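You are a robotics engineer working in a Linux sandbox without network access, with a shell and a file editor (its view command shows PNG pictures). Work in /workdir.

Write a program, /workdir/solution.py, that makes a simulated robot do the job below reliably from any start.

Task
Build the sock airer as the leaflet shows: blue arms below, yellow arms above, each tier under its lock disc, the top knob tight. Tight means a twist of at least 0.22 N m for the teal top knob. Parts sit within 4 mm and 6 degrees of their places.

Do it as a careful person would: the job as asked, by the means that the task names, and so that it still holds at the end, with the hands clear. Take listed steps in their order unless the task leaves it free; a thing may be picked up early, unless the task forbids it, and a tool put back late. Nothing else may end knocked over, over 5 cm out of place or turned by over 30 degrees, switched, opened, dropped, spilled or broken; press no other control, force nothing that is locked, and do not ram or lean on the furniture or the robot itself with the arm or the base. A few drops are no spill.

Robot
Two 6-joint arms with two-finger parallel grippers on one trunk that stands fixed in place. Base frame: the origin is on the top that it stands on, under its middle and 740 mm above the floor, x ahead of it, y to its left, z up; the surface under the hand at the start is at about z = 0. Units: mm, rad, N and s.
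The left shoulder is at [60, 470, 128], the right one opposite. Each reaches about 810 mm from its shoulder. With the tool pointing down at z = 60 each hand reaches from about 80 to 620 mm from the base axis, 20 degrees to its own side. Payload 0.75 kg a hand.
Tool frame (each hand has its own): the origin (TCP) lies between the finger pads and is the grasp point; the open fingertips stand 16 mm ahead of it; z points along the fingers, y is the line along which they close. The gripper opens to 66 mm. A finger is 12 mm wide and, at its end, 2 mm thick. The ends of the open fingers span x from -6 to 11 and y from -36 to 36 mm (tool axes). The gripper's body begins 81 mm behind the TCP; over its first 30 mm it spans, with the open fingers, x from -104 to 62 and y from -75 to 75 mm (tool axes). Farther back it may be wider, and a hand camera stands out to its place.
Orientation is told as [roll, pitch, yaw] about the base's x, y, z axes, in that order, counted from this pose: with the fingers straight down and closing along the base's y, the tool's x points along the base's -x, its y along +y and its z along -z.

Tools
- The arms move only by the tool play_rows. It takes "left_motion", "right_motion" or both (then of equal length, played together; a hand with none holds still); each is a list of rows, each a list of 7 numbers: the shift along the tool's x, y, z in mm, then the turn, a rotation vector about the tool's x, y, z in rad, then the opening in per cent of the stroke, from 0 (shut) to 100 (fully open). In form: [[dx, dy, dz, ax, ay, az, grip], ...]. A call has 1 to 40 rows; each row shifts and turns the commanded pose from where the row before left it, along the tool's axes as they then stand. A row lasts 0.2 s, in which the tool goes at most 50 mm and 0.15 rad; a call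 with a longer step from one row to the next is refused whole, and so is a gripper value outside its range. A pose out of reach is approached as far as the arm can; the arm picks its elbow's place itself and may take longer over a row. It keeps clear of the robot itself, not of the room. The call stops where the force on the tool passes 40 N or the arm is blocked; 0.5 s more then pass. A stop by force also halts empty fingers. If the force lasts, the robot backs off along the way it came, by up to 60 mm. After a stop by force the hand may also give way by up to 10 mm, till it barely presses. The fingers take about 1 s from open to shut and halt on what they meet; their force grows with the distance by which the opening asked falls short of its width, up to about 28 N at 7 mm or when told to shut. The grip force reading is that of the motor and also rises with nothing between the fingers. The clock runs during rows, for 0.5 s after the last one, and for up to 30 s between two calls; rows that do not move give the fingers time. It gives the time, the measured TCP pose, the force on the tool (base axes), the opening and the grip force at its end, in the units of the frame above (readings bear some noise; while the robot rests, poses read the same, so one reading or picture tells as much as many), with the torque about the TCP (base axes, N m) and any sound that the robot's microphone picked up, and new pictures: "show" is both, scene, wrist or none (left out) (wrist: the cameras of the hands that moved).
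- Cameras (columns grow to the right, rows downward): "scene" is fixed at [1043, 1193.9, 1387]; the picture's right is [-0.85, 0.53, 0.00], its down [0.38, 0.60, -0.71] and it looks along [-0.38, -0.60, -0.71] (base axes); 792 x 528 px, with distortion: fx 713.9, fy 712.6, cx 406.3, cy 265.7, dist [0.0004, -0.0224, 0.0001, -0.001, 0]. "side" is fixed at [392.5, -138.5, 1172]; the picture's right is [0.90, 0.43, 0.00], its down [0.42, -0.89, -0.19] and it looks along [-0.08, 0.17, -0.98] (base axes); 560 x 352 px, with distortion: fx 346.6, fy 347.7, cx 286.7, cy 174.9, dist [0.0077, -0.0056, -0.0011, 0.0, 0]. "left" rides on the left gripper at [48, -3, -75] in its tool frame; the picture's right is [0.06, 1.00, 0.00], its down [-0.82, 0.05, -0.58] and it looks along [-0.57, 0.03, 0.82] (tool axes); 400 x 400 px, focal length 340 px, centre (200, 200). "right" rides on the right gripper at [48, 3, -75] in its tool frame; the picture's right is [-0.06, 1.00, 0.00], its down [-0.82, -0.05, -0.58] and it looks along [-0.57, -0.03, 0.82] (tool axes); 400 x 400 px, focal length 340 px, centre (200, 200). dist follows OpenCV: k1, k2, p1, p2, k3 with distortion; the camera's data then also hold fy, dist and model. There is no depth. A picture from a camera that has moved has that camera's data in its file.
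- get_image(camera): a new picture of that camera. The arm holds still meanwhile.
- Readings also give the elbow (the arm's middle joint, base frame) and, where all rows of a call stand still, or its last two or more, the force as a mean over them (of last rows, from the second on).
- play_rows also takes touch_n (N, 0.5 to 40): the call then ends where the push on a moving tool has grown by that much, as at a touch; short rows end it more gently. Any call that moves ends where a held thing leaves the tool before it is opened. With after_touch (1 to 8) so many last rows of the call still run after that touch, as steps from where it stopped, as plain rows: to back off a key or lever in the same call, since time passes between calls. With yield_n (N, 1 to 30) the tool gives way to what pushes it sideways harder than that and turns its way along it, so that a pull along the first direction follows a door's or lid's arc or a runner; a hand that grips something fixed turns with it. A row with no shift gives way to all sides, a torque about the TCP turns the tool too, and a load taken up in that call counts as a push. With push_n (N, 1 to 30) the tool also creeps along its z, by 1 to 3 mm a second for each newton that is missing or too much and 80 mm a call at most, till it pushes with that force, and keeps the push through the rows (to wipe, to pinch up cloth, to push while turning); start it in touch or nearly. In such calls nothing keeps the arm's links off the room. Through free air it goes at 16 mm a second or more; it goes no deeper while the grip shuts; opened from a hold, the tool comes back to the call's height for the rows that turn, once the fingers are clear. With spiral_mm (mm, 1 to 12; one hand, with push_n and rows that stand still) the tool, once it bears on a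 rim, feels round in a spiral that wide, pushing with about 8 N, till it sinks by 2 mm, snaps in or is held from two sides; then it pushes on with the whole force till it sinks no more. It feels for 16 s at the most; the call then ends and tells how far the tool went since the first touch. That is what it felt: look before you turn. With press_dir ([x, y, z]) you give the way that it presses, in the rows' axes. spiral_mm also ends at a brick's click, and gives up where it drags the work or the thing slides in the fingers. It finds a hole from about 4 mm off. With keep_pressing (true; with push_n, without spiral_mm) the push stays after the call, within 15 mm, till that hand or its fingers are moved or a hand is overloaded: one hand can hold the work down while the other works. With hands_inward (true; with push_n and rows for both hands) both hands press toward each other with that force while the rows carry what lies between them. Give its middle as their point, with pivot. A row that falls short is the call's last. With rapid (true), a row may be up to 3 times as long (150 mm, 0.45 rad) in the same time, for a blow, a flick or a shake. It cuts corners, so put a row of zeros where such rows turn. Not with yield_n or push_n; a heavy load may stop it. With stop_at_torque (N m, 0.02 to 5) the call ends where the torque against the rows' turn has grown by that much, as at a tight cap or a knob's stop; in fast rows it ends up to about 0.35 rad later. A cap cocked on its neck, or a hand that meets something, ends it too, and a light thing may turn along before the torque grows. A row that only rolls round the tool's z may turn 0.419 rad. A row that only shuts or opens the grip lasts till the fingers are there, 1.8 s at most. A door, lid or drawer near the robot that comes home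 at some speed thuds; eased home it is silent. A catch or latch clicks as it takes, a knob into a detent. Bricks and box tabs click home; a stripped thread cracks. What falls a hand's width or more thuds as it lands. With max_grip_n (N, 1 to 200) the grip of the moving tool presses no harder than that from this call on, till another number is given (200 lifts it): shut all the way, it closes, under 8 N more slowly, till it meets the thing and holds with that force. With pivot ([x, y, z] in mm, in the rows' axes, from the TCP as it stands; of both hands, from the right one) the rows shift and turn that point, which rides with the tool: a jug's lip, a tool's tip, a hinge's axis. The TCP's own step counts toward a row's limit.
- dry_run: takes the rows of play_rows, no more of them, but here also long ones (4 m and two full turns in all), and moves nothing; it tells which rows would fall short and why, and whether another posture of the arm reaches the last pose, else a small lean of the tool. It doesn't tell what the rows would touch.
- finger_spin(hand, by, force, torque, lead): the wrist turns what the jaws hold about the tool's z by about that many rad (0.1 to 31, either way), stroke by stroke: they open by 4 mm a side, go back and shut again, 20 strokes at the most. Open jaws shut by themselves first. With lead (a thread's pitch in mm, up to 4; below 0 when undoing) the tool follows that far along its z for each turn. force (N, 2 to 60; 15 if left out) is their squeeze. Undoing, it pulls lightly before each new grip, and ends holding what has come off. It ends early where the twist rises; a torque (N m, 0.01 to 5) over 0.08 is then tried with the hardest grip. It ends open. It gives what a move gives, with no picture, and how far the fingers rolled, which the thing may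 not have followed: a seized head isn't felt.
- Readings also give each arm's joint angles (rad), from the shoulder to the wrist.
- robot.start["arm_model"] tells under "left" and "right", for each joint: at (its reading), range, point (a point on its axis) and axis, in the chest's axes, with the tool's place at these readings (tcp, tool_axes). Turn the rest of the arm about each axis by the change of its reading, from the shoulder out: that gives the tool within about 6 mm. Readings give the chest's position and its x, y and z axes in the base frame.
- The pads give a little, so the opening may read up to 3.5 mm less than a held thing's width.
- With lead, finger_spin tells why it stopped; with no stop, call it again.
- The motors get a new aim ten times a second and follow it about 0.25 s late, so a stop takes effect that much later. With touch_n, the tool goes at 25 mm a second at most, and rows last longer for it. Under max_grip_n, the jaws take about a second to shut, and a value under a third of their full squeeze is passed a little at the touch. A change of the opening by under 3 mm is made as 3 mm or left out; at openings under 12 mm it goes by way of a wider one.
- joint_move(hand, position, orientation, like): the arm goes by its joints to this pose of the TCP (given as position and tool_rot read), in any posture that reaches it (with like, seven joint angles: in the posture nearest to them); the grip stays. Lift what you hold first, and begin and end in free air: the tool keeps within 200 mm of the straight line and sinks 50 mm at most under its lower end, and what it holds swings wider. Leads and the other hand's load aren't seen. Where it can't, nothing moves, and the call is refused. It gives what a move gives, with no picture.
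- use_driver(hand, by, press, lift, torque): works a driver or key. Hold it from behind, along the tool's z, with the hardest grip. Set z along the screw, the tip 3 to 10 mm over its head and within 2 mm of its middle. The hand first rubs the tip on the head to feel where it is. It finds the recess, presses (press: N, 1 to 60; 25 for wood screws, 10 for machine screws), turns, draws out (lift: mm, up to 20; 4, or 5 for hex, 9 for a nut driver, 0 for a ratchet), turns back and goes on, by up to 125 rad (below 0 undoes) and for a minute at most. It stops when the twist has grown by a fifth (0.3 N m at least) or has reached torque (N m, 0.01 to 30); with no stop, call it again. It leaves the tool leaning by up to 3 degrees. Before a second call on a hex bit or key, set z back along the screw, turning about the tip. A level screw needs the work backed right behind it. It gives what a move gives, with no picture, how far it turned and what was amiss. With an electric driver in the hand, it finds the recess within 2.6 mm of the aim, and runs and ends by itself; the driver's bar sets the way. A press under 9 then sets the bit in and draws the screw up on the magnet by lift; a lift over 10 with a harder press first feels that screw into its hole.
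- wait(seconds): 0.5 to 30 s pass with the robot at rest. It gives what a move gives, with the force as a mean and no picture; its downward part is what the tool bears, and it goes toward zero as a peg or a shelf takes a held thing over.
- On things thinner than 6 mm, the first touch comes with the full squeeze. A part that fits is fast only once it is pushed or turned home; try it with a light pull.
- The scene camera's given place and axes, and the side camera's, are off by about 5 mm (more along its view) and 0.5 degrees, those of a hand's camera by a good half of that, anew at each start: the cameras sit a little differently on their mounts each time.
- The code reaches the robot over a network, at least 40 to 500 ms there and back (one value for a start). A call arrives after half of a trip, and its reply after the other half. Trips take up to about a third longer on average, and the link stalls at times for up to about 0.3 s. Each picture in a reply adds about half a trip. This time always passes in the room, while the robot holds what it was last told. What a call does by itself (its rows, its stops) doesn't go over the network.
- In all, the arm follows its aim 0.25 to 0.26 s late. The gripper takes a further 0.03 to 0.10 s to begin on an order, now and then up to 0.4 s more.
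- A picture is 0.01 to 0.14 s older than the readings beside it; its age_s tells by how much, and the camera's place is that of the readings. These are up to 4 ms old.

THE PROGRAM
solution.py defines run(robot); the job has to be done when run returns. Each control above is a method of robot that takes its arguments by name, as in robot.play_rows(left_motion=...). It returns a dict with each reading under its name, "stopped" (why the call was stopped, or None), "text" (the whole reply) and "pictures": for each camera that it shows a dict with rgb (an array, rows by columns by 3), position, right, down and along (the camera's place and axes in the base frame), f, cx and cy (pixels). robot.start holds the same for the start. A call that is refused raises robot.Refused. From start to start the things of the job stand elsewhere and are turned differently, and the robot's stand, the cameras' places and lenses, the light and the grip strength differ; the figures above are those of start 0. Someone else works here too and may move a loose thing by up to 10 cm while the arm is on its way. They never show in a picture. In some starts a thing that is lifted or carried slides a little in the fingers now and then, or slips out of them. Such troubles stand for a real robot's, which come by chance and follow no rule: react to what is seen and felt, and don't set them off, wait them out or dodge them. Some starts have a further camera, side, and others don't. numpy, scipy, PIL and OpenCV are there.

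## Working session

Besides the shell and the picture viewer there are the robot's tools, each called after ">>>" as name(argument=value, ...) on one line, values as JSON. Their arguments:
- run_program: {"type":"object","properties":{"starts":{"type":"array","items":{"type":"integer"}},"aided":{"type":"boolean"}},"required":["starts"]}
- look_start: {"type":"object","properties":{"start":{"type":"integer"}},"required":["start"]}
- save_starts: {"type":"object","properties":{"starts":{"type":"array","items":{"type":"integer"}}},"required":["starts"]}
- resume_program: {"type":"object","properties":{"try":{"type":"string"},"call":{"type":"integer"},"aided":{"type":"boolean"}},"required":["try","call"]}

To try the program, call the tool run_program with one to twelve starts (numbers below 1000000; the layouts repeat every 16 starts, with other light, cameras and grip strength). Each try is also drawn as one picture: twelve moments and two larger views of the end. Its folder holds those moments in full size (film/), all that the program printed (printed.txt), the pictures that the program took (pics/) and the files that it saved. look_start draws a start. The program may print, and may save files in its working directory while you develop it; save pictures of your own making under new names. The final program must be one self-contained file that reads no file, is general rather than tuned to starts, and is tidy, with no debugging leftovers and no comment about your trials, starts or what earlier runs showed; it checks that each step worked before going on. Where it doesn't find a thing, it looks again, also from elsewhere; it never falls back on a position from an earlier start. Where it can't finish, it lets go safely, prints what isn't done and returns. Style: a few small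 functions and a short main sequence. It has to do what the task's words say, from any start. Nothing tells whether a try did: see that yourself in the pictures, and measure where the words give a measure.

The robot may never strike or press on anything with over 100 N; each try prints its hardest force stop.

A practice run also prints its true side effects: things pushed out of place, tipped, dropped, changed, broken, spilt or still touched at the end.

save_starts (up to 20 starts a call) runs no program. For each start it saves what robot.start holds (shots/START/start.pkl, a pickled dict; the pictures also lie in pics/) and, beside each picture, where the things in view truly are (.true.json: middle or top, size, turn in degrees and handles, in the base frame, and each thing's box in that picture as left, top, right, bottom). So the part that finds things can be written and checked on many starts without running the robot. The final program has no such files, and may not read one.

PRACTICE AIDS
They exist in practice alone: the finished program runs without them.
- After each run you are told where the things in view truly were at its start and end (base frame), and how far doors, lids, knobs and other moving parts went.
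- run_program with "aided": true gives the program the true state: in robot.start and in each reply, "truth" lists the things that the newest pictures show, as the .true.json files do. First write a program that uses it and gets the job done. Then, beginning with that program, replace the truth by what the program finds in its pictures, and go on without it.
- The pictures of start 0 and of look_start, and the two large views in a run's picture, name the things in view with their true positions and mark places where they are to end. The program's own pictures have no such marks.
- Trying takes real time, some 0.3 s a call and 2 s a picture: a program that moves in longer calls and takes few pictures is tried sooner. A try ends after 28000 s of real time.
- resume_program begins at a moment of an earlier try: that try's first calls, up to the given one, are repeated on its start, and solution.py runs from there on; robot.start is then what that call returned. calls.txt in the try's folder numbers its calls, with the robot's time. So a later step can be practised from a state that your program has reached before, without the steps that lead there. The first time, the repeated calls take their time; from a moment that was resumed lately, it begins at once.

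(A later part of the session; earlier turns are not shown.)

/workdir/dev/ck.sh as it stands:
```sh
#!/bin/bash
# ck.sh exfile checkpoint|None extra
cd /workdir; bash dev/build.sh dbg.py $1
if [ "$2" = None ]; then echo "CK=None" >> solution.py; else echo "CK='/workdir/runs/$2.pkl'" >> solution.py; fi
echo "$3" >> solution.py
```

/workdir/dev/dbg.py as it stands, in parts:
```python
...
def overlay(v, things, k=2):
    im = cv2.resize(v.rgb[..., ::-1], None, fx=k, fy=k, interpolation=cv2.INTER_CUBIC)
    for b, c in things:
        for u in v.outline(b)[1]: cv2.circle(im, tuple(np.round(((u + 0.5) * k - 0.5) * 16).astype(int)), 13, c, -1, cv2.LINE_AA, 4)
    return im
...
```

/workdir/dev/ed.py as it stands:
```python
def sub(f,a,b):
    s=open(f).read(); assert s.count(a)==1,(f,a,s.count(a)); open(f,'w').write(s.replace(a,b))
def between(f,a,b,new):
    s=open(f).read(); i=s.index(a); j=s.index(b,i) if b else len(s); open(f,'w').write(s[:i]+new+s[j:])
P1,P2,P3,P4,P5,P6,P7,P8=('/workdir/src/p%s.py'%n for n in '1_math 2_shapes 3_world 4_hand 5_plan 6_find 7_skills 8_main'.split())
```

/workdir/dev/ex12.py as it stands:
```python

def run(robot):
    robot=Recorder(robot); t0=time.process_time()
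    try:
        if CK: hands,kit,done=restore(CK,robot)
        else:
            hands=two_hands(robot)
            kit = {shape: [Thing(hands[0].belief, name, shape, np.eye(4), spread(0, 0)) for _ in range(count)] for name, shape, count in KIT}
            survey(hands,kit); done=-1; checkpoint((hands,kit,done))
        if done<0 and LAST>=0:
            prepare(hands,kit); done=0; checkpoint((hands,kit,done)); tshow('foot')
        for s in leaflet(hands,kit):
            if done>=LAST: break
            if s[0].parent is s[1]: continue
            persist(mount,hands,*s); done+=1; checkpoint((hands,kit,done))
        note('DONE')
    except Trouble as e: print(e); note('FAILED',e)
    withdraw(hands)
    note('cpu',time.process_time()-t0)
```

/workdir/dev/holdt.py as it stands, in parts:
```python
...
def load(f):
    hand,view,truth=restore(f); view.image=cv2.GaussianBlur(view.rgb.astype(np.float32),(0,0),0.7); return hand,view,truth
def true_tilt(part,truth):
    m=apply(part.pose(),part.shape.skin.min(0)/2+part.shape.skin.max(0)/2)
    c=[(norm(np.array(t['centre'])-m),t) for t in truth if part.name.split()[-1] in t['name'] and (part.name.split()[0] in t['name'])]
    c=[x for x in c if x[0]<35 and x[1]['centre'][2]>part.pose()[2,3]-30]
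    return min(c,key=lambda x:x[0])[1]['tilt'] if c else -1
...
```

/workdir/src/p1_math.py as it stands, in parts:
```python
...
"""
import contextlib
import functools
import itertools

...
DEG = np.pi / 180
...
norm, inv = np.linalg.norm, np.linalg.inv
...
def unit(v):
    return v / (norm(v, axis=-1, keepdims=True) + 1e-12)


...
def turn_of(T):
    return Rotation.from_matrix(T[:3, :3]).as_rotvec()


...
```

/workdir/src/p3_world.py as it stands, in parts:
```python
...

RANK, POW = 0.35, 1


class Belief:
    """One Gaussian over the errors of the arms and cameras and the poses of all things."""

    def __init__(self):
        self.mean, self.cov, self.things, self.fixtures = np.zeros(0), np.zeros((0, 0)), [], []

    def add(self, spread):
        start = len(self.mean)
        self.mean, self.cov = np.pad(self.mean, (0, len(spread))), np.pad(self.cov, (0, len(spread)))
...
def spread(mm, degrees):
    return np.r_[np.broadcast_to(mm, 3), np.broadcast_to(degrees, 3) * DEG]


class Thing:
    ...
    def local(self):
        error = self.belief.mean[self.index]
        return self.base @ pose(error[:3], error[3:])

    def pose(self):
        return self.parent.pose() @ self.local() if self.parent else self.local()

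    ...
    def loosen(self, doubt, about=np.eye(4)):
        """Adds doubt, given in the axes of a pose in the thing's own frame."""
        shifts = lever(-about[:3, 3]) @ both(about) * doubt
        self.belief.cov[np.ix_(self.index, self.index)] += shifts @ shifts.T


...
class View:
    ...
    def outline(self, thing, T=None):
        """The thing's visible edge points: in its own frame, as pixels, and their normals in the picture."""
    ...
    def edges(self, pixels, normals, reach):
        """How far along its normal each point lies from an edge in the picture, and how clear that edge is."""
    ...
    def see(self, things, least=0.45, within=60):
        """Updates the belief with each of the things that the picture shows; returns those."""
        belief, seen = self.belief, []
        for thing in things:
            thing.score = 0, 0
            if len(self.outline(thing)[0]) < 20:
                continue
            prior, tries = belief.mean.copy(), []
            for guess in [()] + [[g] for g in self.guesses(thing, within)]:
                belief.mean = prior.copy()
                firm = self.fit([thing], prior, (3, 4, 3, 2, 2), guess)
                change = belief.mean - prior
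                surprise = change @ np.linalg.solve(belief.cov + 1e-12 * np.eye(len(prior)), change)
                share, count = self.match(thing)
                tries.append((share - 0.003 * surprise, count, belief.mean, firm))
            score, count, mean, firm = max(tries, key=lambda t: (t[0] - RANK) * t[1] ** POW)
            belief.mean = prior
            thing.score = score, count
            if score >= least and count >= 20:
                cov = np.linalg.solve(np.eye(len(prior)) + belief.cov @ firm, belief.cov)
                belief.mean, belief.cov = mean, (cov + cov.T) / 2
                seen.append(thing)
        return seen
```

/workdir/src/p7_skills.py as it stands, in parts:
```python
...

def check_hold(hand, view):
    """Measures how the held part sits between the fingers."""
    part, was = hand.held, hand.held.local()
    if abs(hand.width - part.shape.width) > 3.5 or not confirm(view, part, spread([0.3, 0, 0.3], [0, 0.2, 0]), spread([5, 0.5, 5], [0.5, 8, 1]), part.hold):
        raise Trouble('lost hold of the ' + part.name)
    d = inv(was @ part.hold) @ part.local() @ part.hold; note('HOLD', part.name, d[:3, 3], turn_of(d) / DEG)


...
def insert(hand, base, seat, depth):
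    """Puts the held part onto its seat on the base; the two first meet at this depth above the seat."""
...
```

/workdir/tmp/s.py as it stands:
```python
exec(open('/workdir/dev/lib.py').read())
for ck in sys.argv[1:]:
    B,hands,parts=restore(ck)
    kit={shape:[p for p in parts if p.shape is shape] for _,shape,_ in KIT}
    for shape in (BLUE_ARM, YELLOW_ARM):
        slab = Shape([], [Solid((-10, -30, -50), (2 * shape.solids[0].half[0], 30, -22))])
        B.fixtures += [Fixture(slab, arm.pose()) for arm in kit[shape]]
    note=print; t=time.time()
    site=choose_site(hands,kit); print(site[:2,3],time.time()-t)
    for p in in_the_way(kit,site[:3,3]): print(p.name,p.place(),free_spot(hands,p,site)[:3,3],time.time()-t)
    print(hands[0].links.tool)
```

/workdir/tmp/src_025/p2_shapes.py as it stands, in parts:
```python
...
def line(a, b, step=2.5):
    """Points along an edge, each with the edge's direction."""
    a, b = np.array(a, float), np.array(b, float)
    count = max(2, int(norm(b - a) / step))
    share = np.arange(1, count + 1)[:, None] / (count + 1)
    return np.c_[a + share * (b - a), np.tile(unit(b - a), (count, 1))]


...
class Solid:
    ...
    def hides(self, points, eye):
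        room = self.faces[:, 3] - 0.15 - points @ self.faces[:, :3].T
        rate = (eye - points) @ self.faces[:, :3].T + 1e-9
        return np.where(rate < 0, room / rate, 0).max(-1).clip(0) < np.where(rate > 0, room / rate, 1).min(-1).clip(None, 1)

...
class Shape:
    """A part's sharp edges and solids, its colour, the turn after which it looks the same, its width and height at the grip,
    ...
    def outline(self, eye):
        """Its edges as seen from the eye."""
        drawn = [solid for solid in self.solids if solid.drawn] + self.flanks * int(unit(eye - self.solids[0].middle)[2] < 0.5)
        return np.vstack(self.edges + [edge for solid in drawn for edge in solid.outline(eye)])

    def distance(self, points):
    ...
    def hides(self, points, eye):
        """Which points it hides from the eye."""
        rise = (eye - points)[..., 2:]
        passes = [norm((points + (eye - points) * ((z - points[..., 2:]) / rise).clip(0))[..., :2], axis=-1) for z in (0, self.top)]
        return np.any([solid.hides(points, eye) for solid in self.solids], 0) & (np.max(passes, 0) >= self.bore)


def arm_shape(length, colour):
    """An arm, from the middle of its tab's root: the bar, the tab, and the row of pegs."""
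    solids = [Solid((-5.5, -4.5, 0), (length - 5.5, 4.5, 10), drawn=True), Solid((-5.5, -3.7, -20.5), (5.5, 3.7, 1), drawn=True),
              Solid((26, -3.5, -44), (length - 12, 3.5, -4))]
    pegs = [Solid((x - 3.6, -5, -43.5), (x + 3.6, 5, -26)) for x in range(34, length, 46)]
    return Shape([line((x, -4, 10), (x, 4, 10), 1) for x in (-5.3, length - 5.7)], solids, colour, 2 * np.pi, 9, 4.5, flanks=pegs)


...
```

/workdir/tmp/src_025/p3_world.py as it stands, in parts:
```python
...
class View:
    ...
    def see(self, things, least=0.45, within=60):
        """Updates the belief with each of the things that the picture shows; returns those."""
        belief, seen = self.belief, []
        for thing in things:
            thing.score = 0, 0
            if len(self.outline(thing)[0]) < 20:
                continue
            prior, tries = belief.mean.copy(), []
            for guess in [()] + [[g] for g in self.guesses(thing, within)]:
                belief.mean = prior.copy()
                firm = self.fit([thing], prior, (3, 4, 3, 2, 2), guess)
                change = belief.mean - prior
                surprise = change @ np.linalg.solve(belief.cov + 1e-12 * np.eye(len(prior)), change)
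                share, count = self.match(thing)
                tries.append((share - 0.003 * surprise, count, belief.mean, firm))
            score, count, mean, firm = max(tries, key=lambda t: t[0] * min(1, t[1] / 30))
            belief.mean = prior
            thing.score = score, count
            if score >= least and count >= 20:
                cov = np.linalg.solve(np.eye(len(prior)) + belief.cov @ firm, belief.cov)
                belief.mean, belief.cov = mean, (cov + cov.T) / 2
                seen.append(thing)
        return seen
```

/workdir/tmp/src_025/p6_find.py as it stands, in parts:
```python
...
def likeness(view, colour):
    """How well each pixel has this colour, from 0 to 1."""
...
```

View /workdir/tmp/a.png

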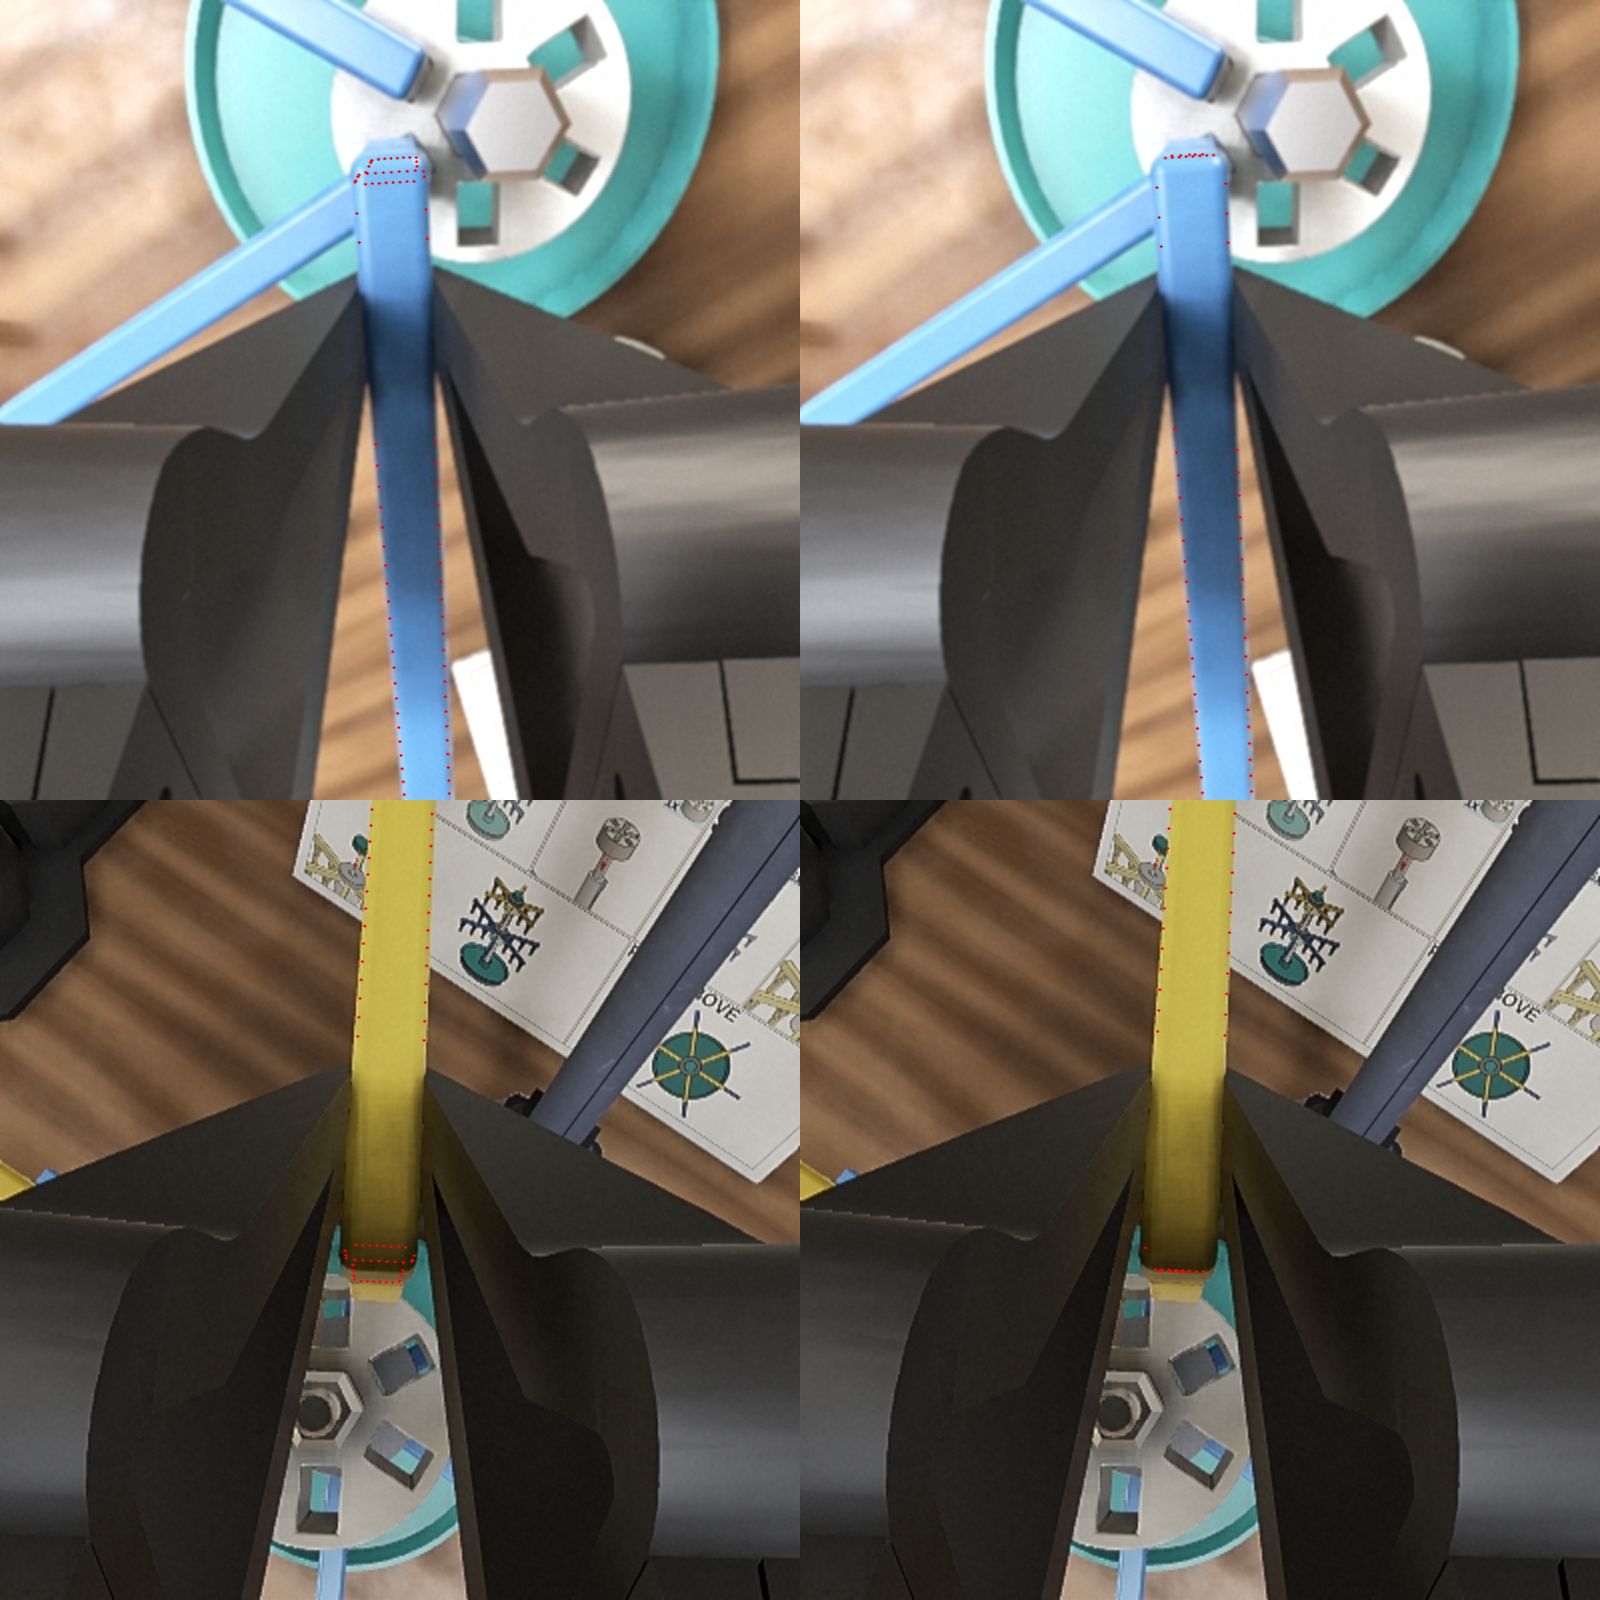

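```bash
cd /workdir; ls tmp/snap/026_start19 | wc -l; python3 - <<'EOF'
import sys; sys.path.insert(0,'dev')
from ed import *
sub(P3,"key=lambda t: t[0] * min(1, t[1] / 30))","key=lambda t: (t[0] - RANK) * t[1] ** POW)")
sub(P3,"class Belief:","RANK, POW = 0.35, 1\n\n\nclass Belief:")
EOF
bash dev/ck.sh ex12.py None "LAST=20"
cat > dev/holdu.py <<'EOF'
import sys; sys.path.insert(0,'/workdir/dev')
from holdt import *
for f in sorted(sum([glob.glob('tmp/snap/%s'%a) for a in sys.argv[1:]],[])):
    hand,view,truth=load(f); part=hand.held; b=part.belief
    if 'arm' not in part.name: continue
    before=b.mean.copy(),b.cov.copy(); was=part.local(); out=[]
    tt=true_tilt(part,truth); about=pose(part.hold[:3,3])
    for d in (spread([0.3,0,0.3],[0,0.2,0]),spread([2,0,0.5],[0,0.5,0]),spread([2,0,0.7],[0,4,0])):
        b.mean,b.cov=before[0].copy(),before[1].copy(); part.loosen(d,about); view.see([part],0.1)
        e=inv(was@about)@part.local()@about
        out.append((part.score[0],part.score[1],e[0,3],e[2,3],turn_of(e)[1]/DEG))
    print(f[18:20],f[-8:-4],part.name[0],'%2d'%tt,*['| %.2f %3d %4.1f %4.1f %4.1f'%o for o in out],flush=True)
EOF
(python3 dev/holdu.py '026_start22/hold*' > tmp/h22.txt &); python3 dev/holdu.py '026_start30/hold*'; sleep 5; cat tmp/h22.txt
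```

```text
53
30 0252 b  0 | 0.83 112 -0.1 -0.0  0.1 | 0.81 110 -0.1 -0.0  0.1 | 0.81 111 -0.8  0.1 -0.1
30 0255 b  0 | 0.88 111  0.1  0.0 -0.0 | 0.88 112  0.2 -0.0  0.0 | 0.88 113  0.2  0.0  0.0
30 0279 b  1 | 0.86 108  0.3  0.2  0.1 | 0.85 109  0.3  0.1  0.1 | 0.84 109  0.3  0.2  0.2
30 0282 b  1 | 0.84 112  0.4  0.2  0.1 | 0.85 112  0.5 -0.0  0.1 | 0.85 110  0.5 -0.0  0.1
30 0305 b  0 | 0.81  82  1.4  0.3 -0.1 | 0.86  81  0.1  0.2  0.0 | 0.84  88 -0.2  0.2  1.8
30 0309 b  0 | 0.75  83  0.4  0.2 -0.1 | 0.78  85  0.2  0.1  0.1 | 0.85  71 -1.6  0.0 -3.9
30 0323 b  3 | 0.79  85  0.4  0.2 -0.0 | 0.83  83 -2.2  0.1 -0.4 | 0.82  86 -1.5  0.2  0.9
30 0338 b  5 | 0.72  83  0.3  0.1 -0.0 | 0.78  81 -2.6  0.0 -0.2 | 0.86  83 -2.2  0.1  0.4
30 0354 b  6 | 0.75  81  0.2  0.1 -0.1 | 0.86  83 -0.8 -0.1 -0.6 | 0.82  83 -1.1 -0.1  1.2
30 0386 b  0 | 0.80  80 -0.2  0.3 -0.0 | 0.81  83 -0.3  0.5 -0.0 | 0.87  79 -0.8  0.4 -1.4
30 0389 b  1 | 0.69  80  0.3  0.1 -0.5 | 0.76  81 -0.4  0.2 -0.1 | 0.99  60 -2.1  0.2 -4.2
30 0413 b  0 | 0.78  84  0.6  0.2 -0.2 | 0.80  84  0.7  0.2 -0.1 | 0.82  86 -1.0  0.1  1.8
30 0416 b  2 | 0.76  80  0.2  0.1  0.1 | 0.73  81  0.1  0.1 -0.2 | 0.83  89 -1.3  0.2  2.7
30 0439 b  0 | 0.70  77  0.5  0.1 -0.1 | 0.78  79  0.1  0.1 -0.0 | 0.83  78 -0.9  0.2 -1.8
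30 0442 b  1 | 0.75  77  0.2  0.1 -0.4 | 0.79  82 -2.0  0.1 -0.0 | 0.86  79 -1.0 -0.0 -0.8
30 0465 b  1 | 0.99  54  1.2  0.1 -0.0 | 1.00  53  0.0  0.1 -0.1 | 1.00  52  0.1  0.1 -1.6
30 0468 b  2 | 0.98  52  0.1  0.1 -0.1 | 0.98  53  0.0  0.1 -0.1 | 0.99  52  0.1  0.1 -1.5
30 0576 y -1 | 0.88 108  0.4  0.3  0.1 | 0.90 109  1.9 -0.5 -0.0 | 0.92 106  1.1  0.7  0.7
30 0580 y -1 | 0.96 111  1.0 -0.5 -0.1 | 0.92 107  0.6  0.5  0.5 | 0.95 105  1.3 -0.5  0.1
30 0604 y  0 | 1.00  44  0.3  0.1 -0.0 | 1.00  45  0.3  0.1 -0.0 | 1.00  44  0.4  0.2 -0.8
30 0608 y  0 | 0.86  44  0.0  0.1  0.0 | 0.86  44 -0.0  0.1  0.1 | 1.00  43  0.2  0.2 -0.7
30 0632 y -1 | 0.79  63  0.4  0.1 -0.4 | 0.75  66 -1.8 -0.1  0.2 | 0.95  62  0.1  0.2 -3.0
30 0637 y -1 | 0.65  63  0.6  0.3 -0.0 | 0.71  65 -1.5  0.0  0.1 | 0.79  73 -0.5  0.2  4.7
30 0650 y -1 | 0.62  63  0.2  0.2  0.0 | 0.72  62 -2.5  0.1  0.0 | 0.79  64 -2.4  0.1  1.3
30 0667 y -1 | 0.60  66  0.2  0.2  0.0 | 0.68  64 -2.2  0.1  0.0 | 0.81  69 -2.1  0.1  2.9
30 0679 y -1 | 0.61  63  0.2  0.2  0.1 | 0.70  64 -2.7  0.1  0.1 | 0.79  68 -2.7  0.0  1.8
30 0712 y -1 | 0.89  51  1.0  0.3 -0.1 | 0.95  50  1.3  0.3 -0.2 | 0.89  51  1.7  0.1 -6.3
30 0715 y -1 | 0.88  52  0.0  0.3 -0.2 | 0.88  52  0.0  0.4 -0.2 | 0.88  51  0.1  0.4 -2.4
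30 0739 y  0 | 0.87  47  0.4 -0.2 -0.1 | 0.96  50  0.6  0.1 -0.1 | 0.94  49  0.4  0.1 -1.6
30 0742 y  1 | 0.85  47 -0.2  0.1  0.1 | 0.81  48 -0.2  0.0  0.2 | 0.83  49  0.2  0.0  2.1
30 0764 y  1 | 0.83  54  0.2  0.0  0.0 | 0.98  56  0.4  0.1 -0.1 | 1.00  53  0.3  0.2 -1.8
30 0767 y  1 | 0.98  54  0.0  0.1 -0.0 | 0.98  54  0.1  0.1 -0.0 | 1.00  54  0.0  0.2 -0.4
30 0792 y -1 | 0.96  71  0.2  0.0  0.0 | 0.96  71  0.2  0.0  0.0 | 0.93  70  0.3  0.1  0.1
30 0795 y -1 | 0.97  73 -0.0  0.1 -0.1 | 0.98  72 -0.0  0.1 -0.1 | 0.99  74 -0.1 -0.0 -0.2
22 0216 b  0 | 0.75 125  0.1  0.1  0.1 | 0.83 126 -1.2  0.2  0.2 | 0.73 131 -0.4 -0.2  4.0
22 0219 b  1 | 0.79 128  0.1 -0.0 -0.2 | 0.79 125 -0.0 -0.1 -0.1 | 0.82 127 -0.3 -0.4 -0.4
22 0242 b  0 | 0.85  27  0.1 -0.0 -0.0 | 0.85  27  0.2  0.1 -0.0 | 0.89  27  0.2  0.1 -0.4
22 0245 b  1 | 0.96  26  0.1  0.0 -0.0 | 0.96  26  0.1  0.1 -0.0 | 0.96  26  0.1  0.1 -0.2
22 0267 b  0 | 0.76 127  0.5  0.2  0.0 | 0.78 124  0.4  0.2  0.1 | 0.79 128  0.4  0.1  0.1
22 0270 b  0 | 0.69 126  0.0 -0.0  0.1 | 0.82 126 -0.9 -0.1 -0.0 | 0.76 127 -0.6 -0.2 -0.0
22 0292 b  0 | 0.72  81  0.8  0.1 -0.0 | 0.73  82  0.7  0.1  0.0 | 0.77  84  0.5  0.2  0.5
22 0295 b  1 | 0.73  83  0.3  0.1 -0.1 | 0.82  82 -0.3 -0.0  0.4 | 0.92  84 -0.9  0.0  1.6
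22 0318 b  0 | 0.70  79  0.8  0.1 -0.1 | 0.76  82  0.2  0.2  0.0 | 0.77  84  0.2  0.3  0.6
22 0320 b  1 | 0.82  78  0.3  0.1 -0.1 | 0.86  83 -0.4  0.1  0.3 | 0.97  66  0.1  0.1 -3.1
22 0344 b  0 | 1.00  52  0.0  0.1 -0.0 | 1.00  52  0.0  0.1 -0.1 | 1.00  52  0.1  0.2 -1.5
22 0347 b  2 | 1.00  51  0.0  0.1 -0.0 | 0.97  53  0.8  0.1 -0.1 | 0.98  50  1.0  0.1 -2.9
22 0453 y -1 | 0.99  36  1.0 -0.0 -0.0 | 1.00  35  1.2  0.1 -0.0 | 1.00  34  0.1  0.1 -1.4
22 0456 y -1 | 0.62  32 -0.0  0.0 -0.0 | 0.64  33  0.1  0.0 -0.0 | 0.64  33  0.1  0.0 -1.0
22 0482 y -1 | 1.00  39  0.0  0.1 -0.1 | 1.00  38  0.0  0.1 -0.1 | 1.00  38  0.1  0.1 -1.7
22 0485 y -1 | 0.45  37 -0.1  0.0 -0.0 | 0.79  34 -1.2  0.0 -0.0 | 0.79  34 -1.2  0.1 -0.9
22 0511 y  0 | 0.83  49  0.5  0.1 -0.1 | 0.97  40 -1.3  0.1 -0.1 | 0.97  41 -1.1  0.1 -0.2
22 0514 y  1 | 0.61  46 -0.0  0.1 -0.2 | 0.63  46 -0.1  0.1 -0.3 | 0.67  40 -0.1  0.1 -1.3
22 0528 y  7 | 0.64  48  0.5  0.1 -0.1 | 0.79  44  1.0  0.1 -0.4 | 0.89  36 -0.6  0.1 -1.8
22 0543 y  7 | 0.76  46  0.3  0.1 -0.4 | 0.76  44  0.5  0.1 -0.3 | 0.67  59  0.8  0.2  3.8
22 0559 y 13 | 0.75  48 -0.0  0.1  0.2 | 0.91  46 -0.3  0.0  0.1 | 0.91  47 -0.3  0.0  0.2
22 0869 y 40 | 0.86  35 -0.2  0.2  0.0 | 0.83  35 -0.2  0.1  0.0 | 1.00  35 -0.3  0.1 -1.2
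22 0887 y  0 | 1.00  45  0.2  0.3 -0.2 | 0.98  45  0.2  0.3 -0.2 | 1.00  44  0.3  0.3 -1.1
22 0891 y  4 | 0.68  44  0.1 -0.0 -0.1 | 0.67  43  0.2 -0.0 -0.1 | 0.68  41  0.3 -0.0 -0.9
22 0914 y  1 | 0.91  49 -0.2  0.2  0.1 | 0.93  48 -0.3  0.0  0.1 | 0.94  49 -0.2  0.0  0.5
22 0916 y  1 | 0.88  49  0.1 -0.0 -0.0 | 0.87  47  0.2  0.1 -0.0 | 0.87  46  0.1  0.1 -1.0
22 0939 y  1 | 0.92  72 -0.0  0.2 -0.0 | 0.92  73 -0.0  0.2 -0.0 | 0.92  73 -0.0  0.2 -0.1
22 0943 y  1 | 0.92  73  0.0  0.0  0.0 | 0.93  75  0.1 -0.0  0.1 | 0.93  75  0.2  0.1  0.2
22 0968 y -1 | 0.80  90  1.2  0.1  0.4 | 0.74  90  1.4 -0.2  0.5 | 0.78  95  1.4  0.6  1.5
22 0971 y -1 | 0.79  91  0.3 -0.0  0.1 | 0.71  91  0.4 -0.4 -0.0 | 0.83  72  1.2 -0.2 -6.3
```

```bash
cd /workdir; cat > dev/holdv.py <<'EOF'
import sys; sys.path.insert(0,'/workdir/dev')
from holdt import *
ims=[]
for a in sys.argv[1:]:
    hand,view,truth=load('tmp/snap/026_start%s/hold%04d.pkl'%(a[:2],int(a[3:]))); part=hand.held; b=part.belief
    part.loosen(spread([0.3,0,0.3],[0,0.2,0]),part.hold); view.see([part],0.1)
    im=overlay(view,[(part,(0,0,255))])[:,240:560].copy(); cv2.putText(im,a,(5,25),0,0.8,(255,255,255),2)
    ims.append(im); print(a,part.hold[:3,3],part.hold[:3,2],part.score)
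while len(ims)%5: ims.append(0*ims[0])
cv2.imwrite('tmp/a.png',np.vstack([np.hstack(ims[i:i+5]) for i in range(0,len(ims),5)]))
EOF
python3 dev/holdv.py 22/511 22/514 22/528 22/543 22/559 22/456 22/485 22/891 22/216 22/270
```

```text
22/511 [16.   0.   4.5] [ 0.64 -0.   -0.77] (np.float64(0.8346538063253351), 49)
22/514 [16.   0.   4.5] [ 0.64 -0.   -0.77] (np.float64(0.6071398355433879), 46)
22/528 [16.   0.   4.5] [ 0.64 -0.   -0.77] (np.float64(0.6401171511207787), 48)
22/543 [16.   0.   4.5] [ 0.64 -0.   -0.77] (np.float64(0.7552608796571514), 46)
22/559 [16.   0.   4.5] [ 0.64 -0.   -0.77] (np.float64(0.7492802411129573), 48)
22/456 [16.   0.   4.5] [ 0.5  -0.   -0.87] (np.float64(0.6246937271107939), 32)
22/485 [16.   0.   4.5] [ 0.5  -0.   -0.87] (np.float64(0.4531480028983965), 37)
22/891 [24.   0.   4.5] [ 0.64 -0.   -0.77] (np.float64(0.6807442192193758), 44)
22/216 [16.   0.   4.5] [ 0.17 -0.   -0.98] (np.float64(0.7493454763907772), 125)
22/270 [16.   0.   4.5] [ 0.17 -0.   -0.98] (np.float64(0.691147493161514), 126)
```

View /workdir/tmp/a.png

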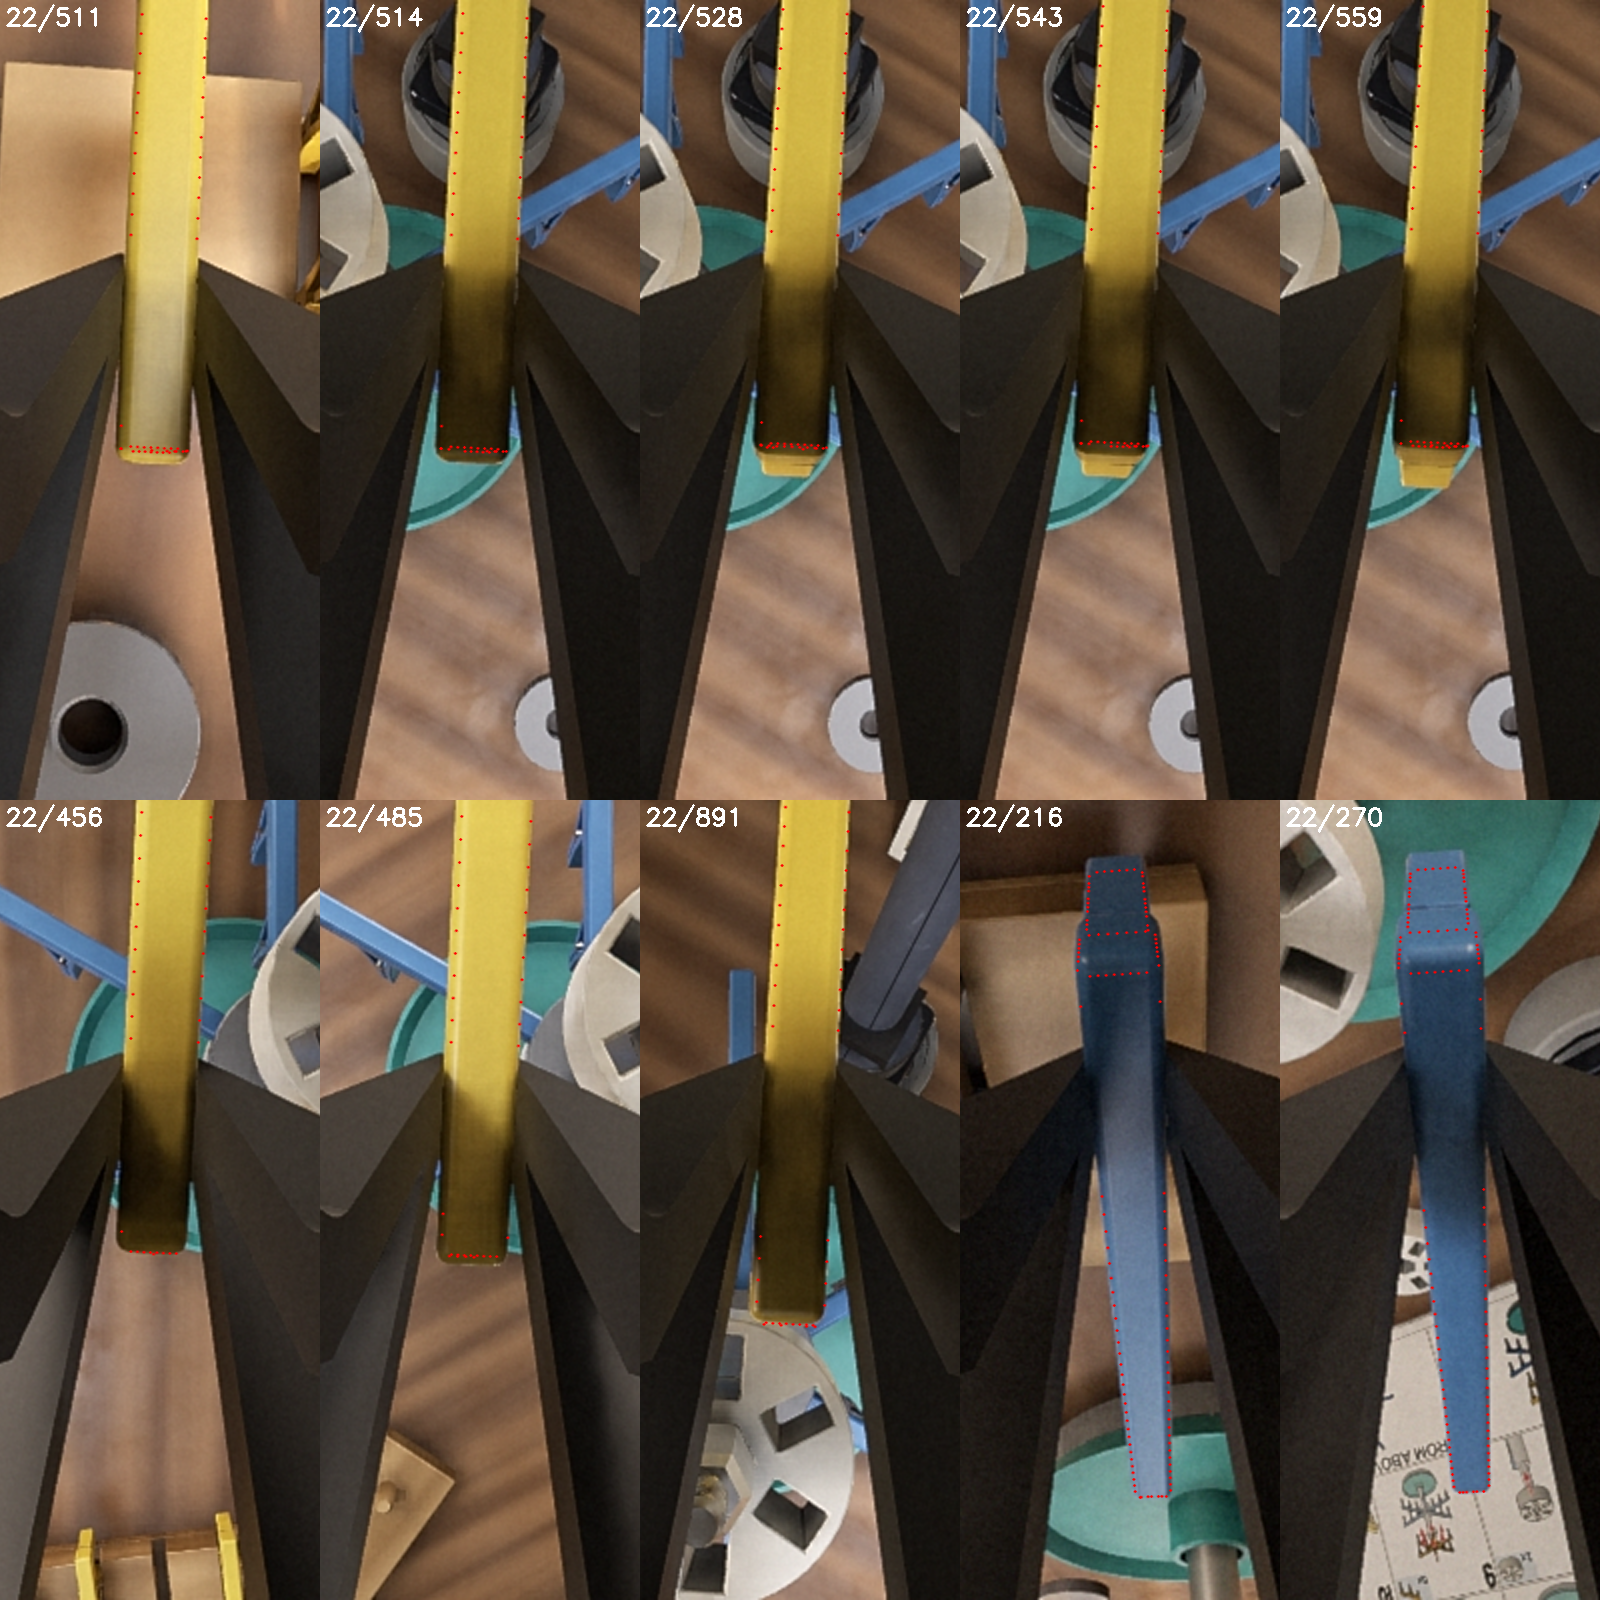

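```bash
cd /workdir; python3 - <<'EOF'
import sys; sys.path.insert(0,'dev')
from ed import *
sub(P2,"""        return np.vstack(self.edges + [edge for solid in drawn for edge in solid.outline(eye)])
""","""        edges = np.vstack(self.edges + [edge for solid in drawn for edge in solid.outline(eye)])
        return edges if self.edges else edges[~self.hides(edges[:, :3] + 40 * unit(edges[:, :3] - eye), eye)]
""")
sub(P2,'''"""Its edges as seen from the eye."""''','''"""Its edges as seen from the eye; of a shape without sharp edges, only those against the background."""''')
sub(P2,"Shape([line((x, -4, 10), (x, 4, 10), 1) for x in (-5.3, length - 5.7)], solids,","Shape([], solids,")
sub(P7,"def check_hold(hand, view):",'''def painted(view, colour):
    """The view with all that has this colour painted evenly, so that no shading in it passes for an edge."""
    view, share = copy.copy(view), likeness(view, colour)[..., None]
    view.image = share * np.float32([0, 255, 0]) + (1 - share) * view.image
    return view


def check_hold(hand, view):''')
sub(P1,"import contextlib\n","import contextlib\nimport copy\n")
EOF
bash dev/ck.sh ex12.py None "LAST=20"
cat > dev/holdv.py <<'EOF'
import sys; sys.path.insert(0,'/workdir/dev')
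from holdt import *
ims=[]
for a in sys.argv[1:]:
    hand,view,truth=load('tmp/snap/026_start%s/hold%04d.pkl'%(a[:2],int(a[3:]))); part=hand.held; b=part.belief
    view=painted(view,part.shape.colour); about=pose(part.hold[:3,3]); was=part.local(); tt=true_tilt(part,truth)
    part.loosen(spread([1.5,0,0.5],[0,3,0]),about); view.see([part],0.1); view.rgb=view.image.clip(0,255).astype(np.uint8)
    e=inv(was@about)@part.local()@about
    im=overlay(view,[(part,(0,0,255))])[:,240:560].copy(); cv2.putText(im,a,(5,25),0,0.8,(255,255,255),2)
    ims.append(im); print(a,tt,'%.2f %d'%part.score,e[:3,3],turn_of(e)/DEG)
while len(ims)%5: ims.append(0*ims[0])
cv2.imwrite('tmp/a.png',np.vstack([np.hstack(ims[i:i+5]) for i in range(0,len(ims),5)]))
EOF
python3 dev/holdv.py 22/511 22/514 22/528 30/637 22/559 22/456 22/485 30/309 22/216 22/270
```

```text
22/511 0 0.75 38 [2.41 0.04 0.11] [-0.04 -1.89  0.07]
22/514 1 0.55 36 [-1.38  0.03  0.05] [ 0.03 -1.07 -0.09]
22/528 7 0.59 39 [1.03 0.04 0.07] [ 0.08 -0.62 -0.08]
30/637 -1 0.84 51 [ 0.5  -0.    0.12] [ 0.06 -1.59 -0.02]
22/559 13 0.67 40 [1.06 0.01 0.06] [ 0.01 -1.19 -0.02]
22/456 -1 0.64 31 [0.43 0.02 0.01] [ 0.03 -1.24 -0.11]
22/485 -1 0.66 30 [-0.82  0.01  0.06] [ 0.04 -1.5  -0.11]
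30/309 0 0.94 71 [-1.8  -0.   -0.04] [-0.05  0.82 -0.  ]
22/216 0 0.89 111 [ 0.14 -0.14 -0.21] [-0.19  0.13 -0.01]
22/270 0 0.99 110 [-2.21  0.    0.35] [ 0.03 -0.05 -0.02]
```

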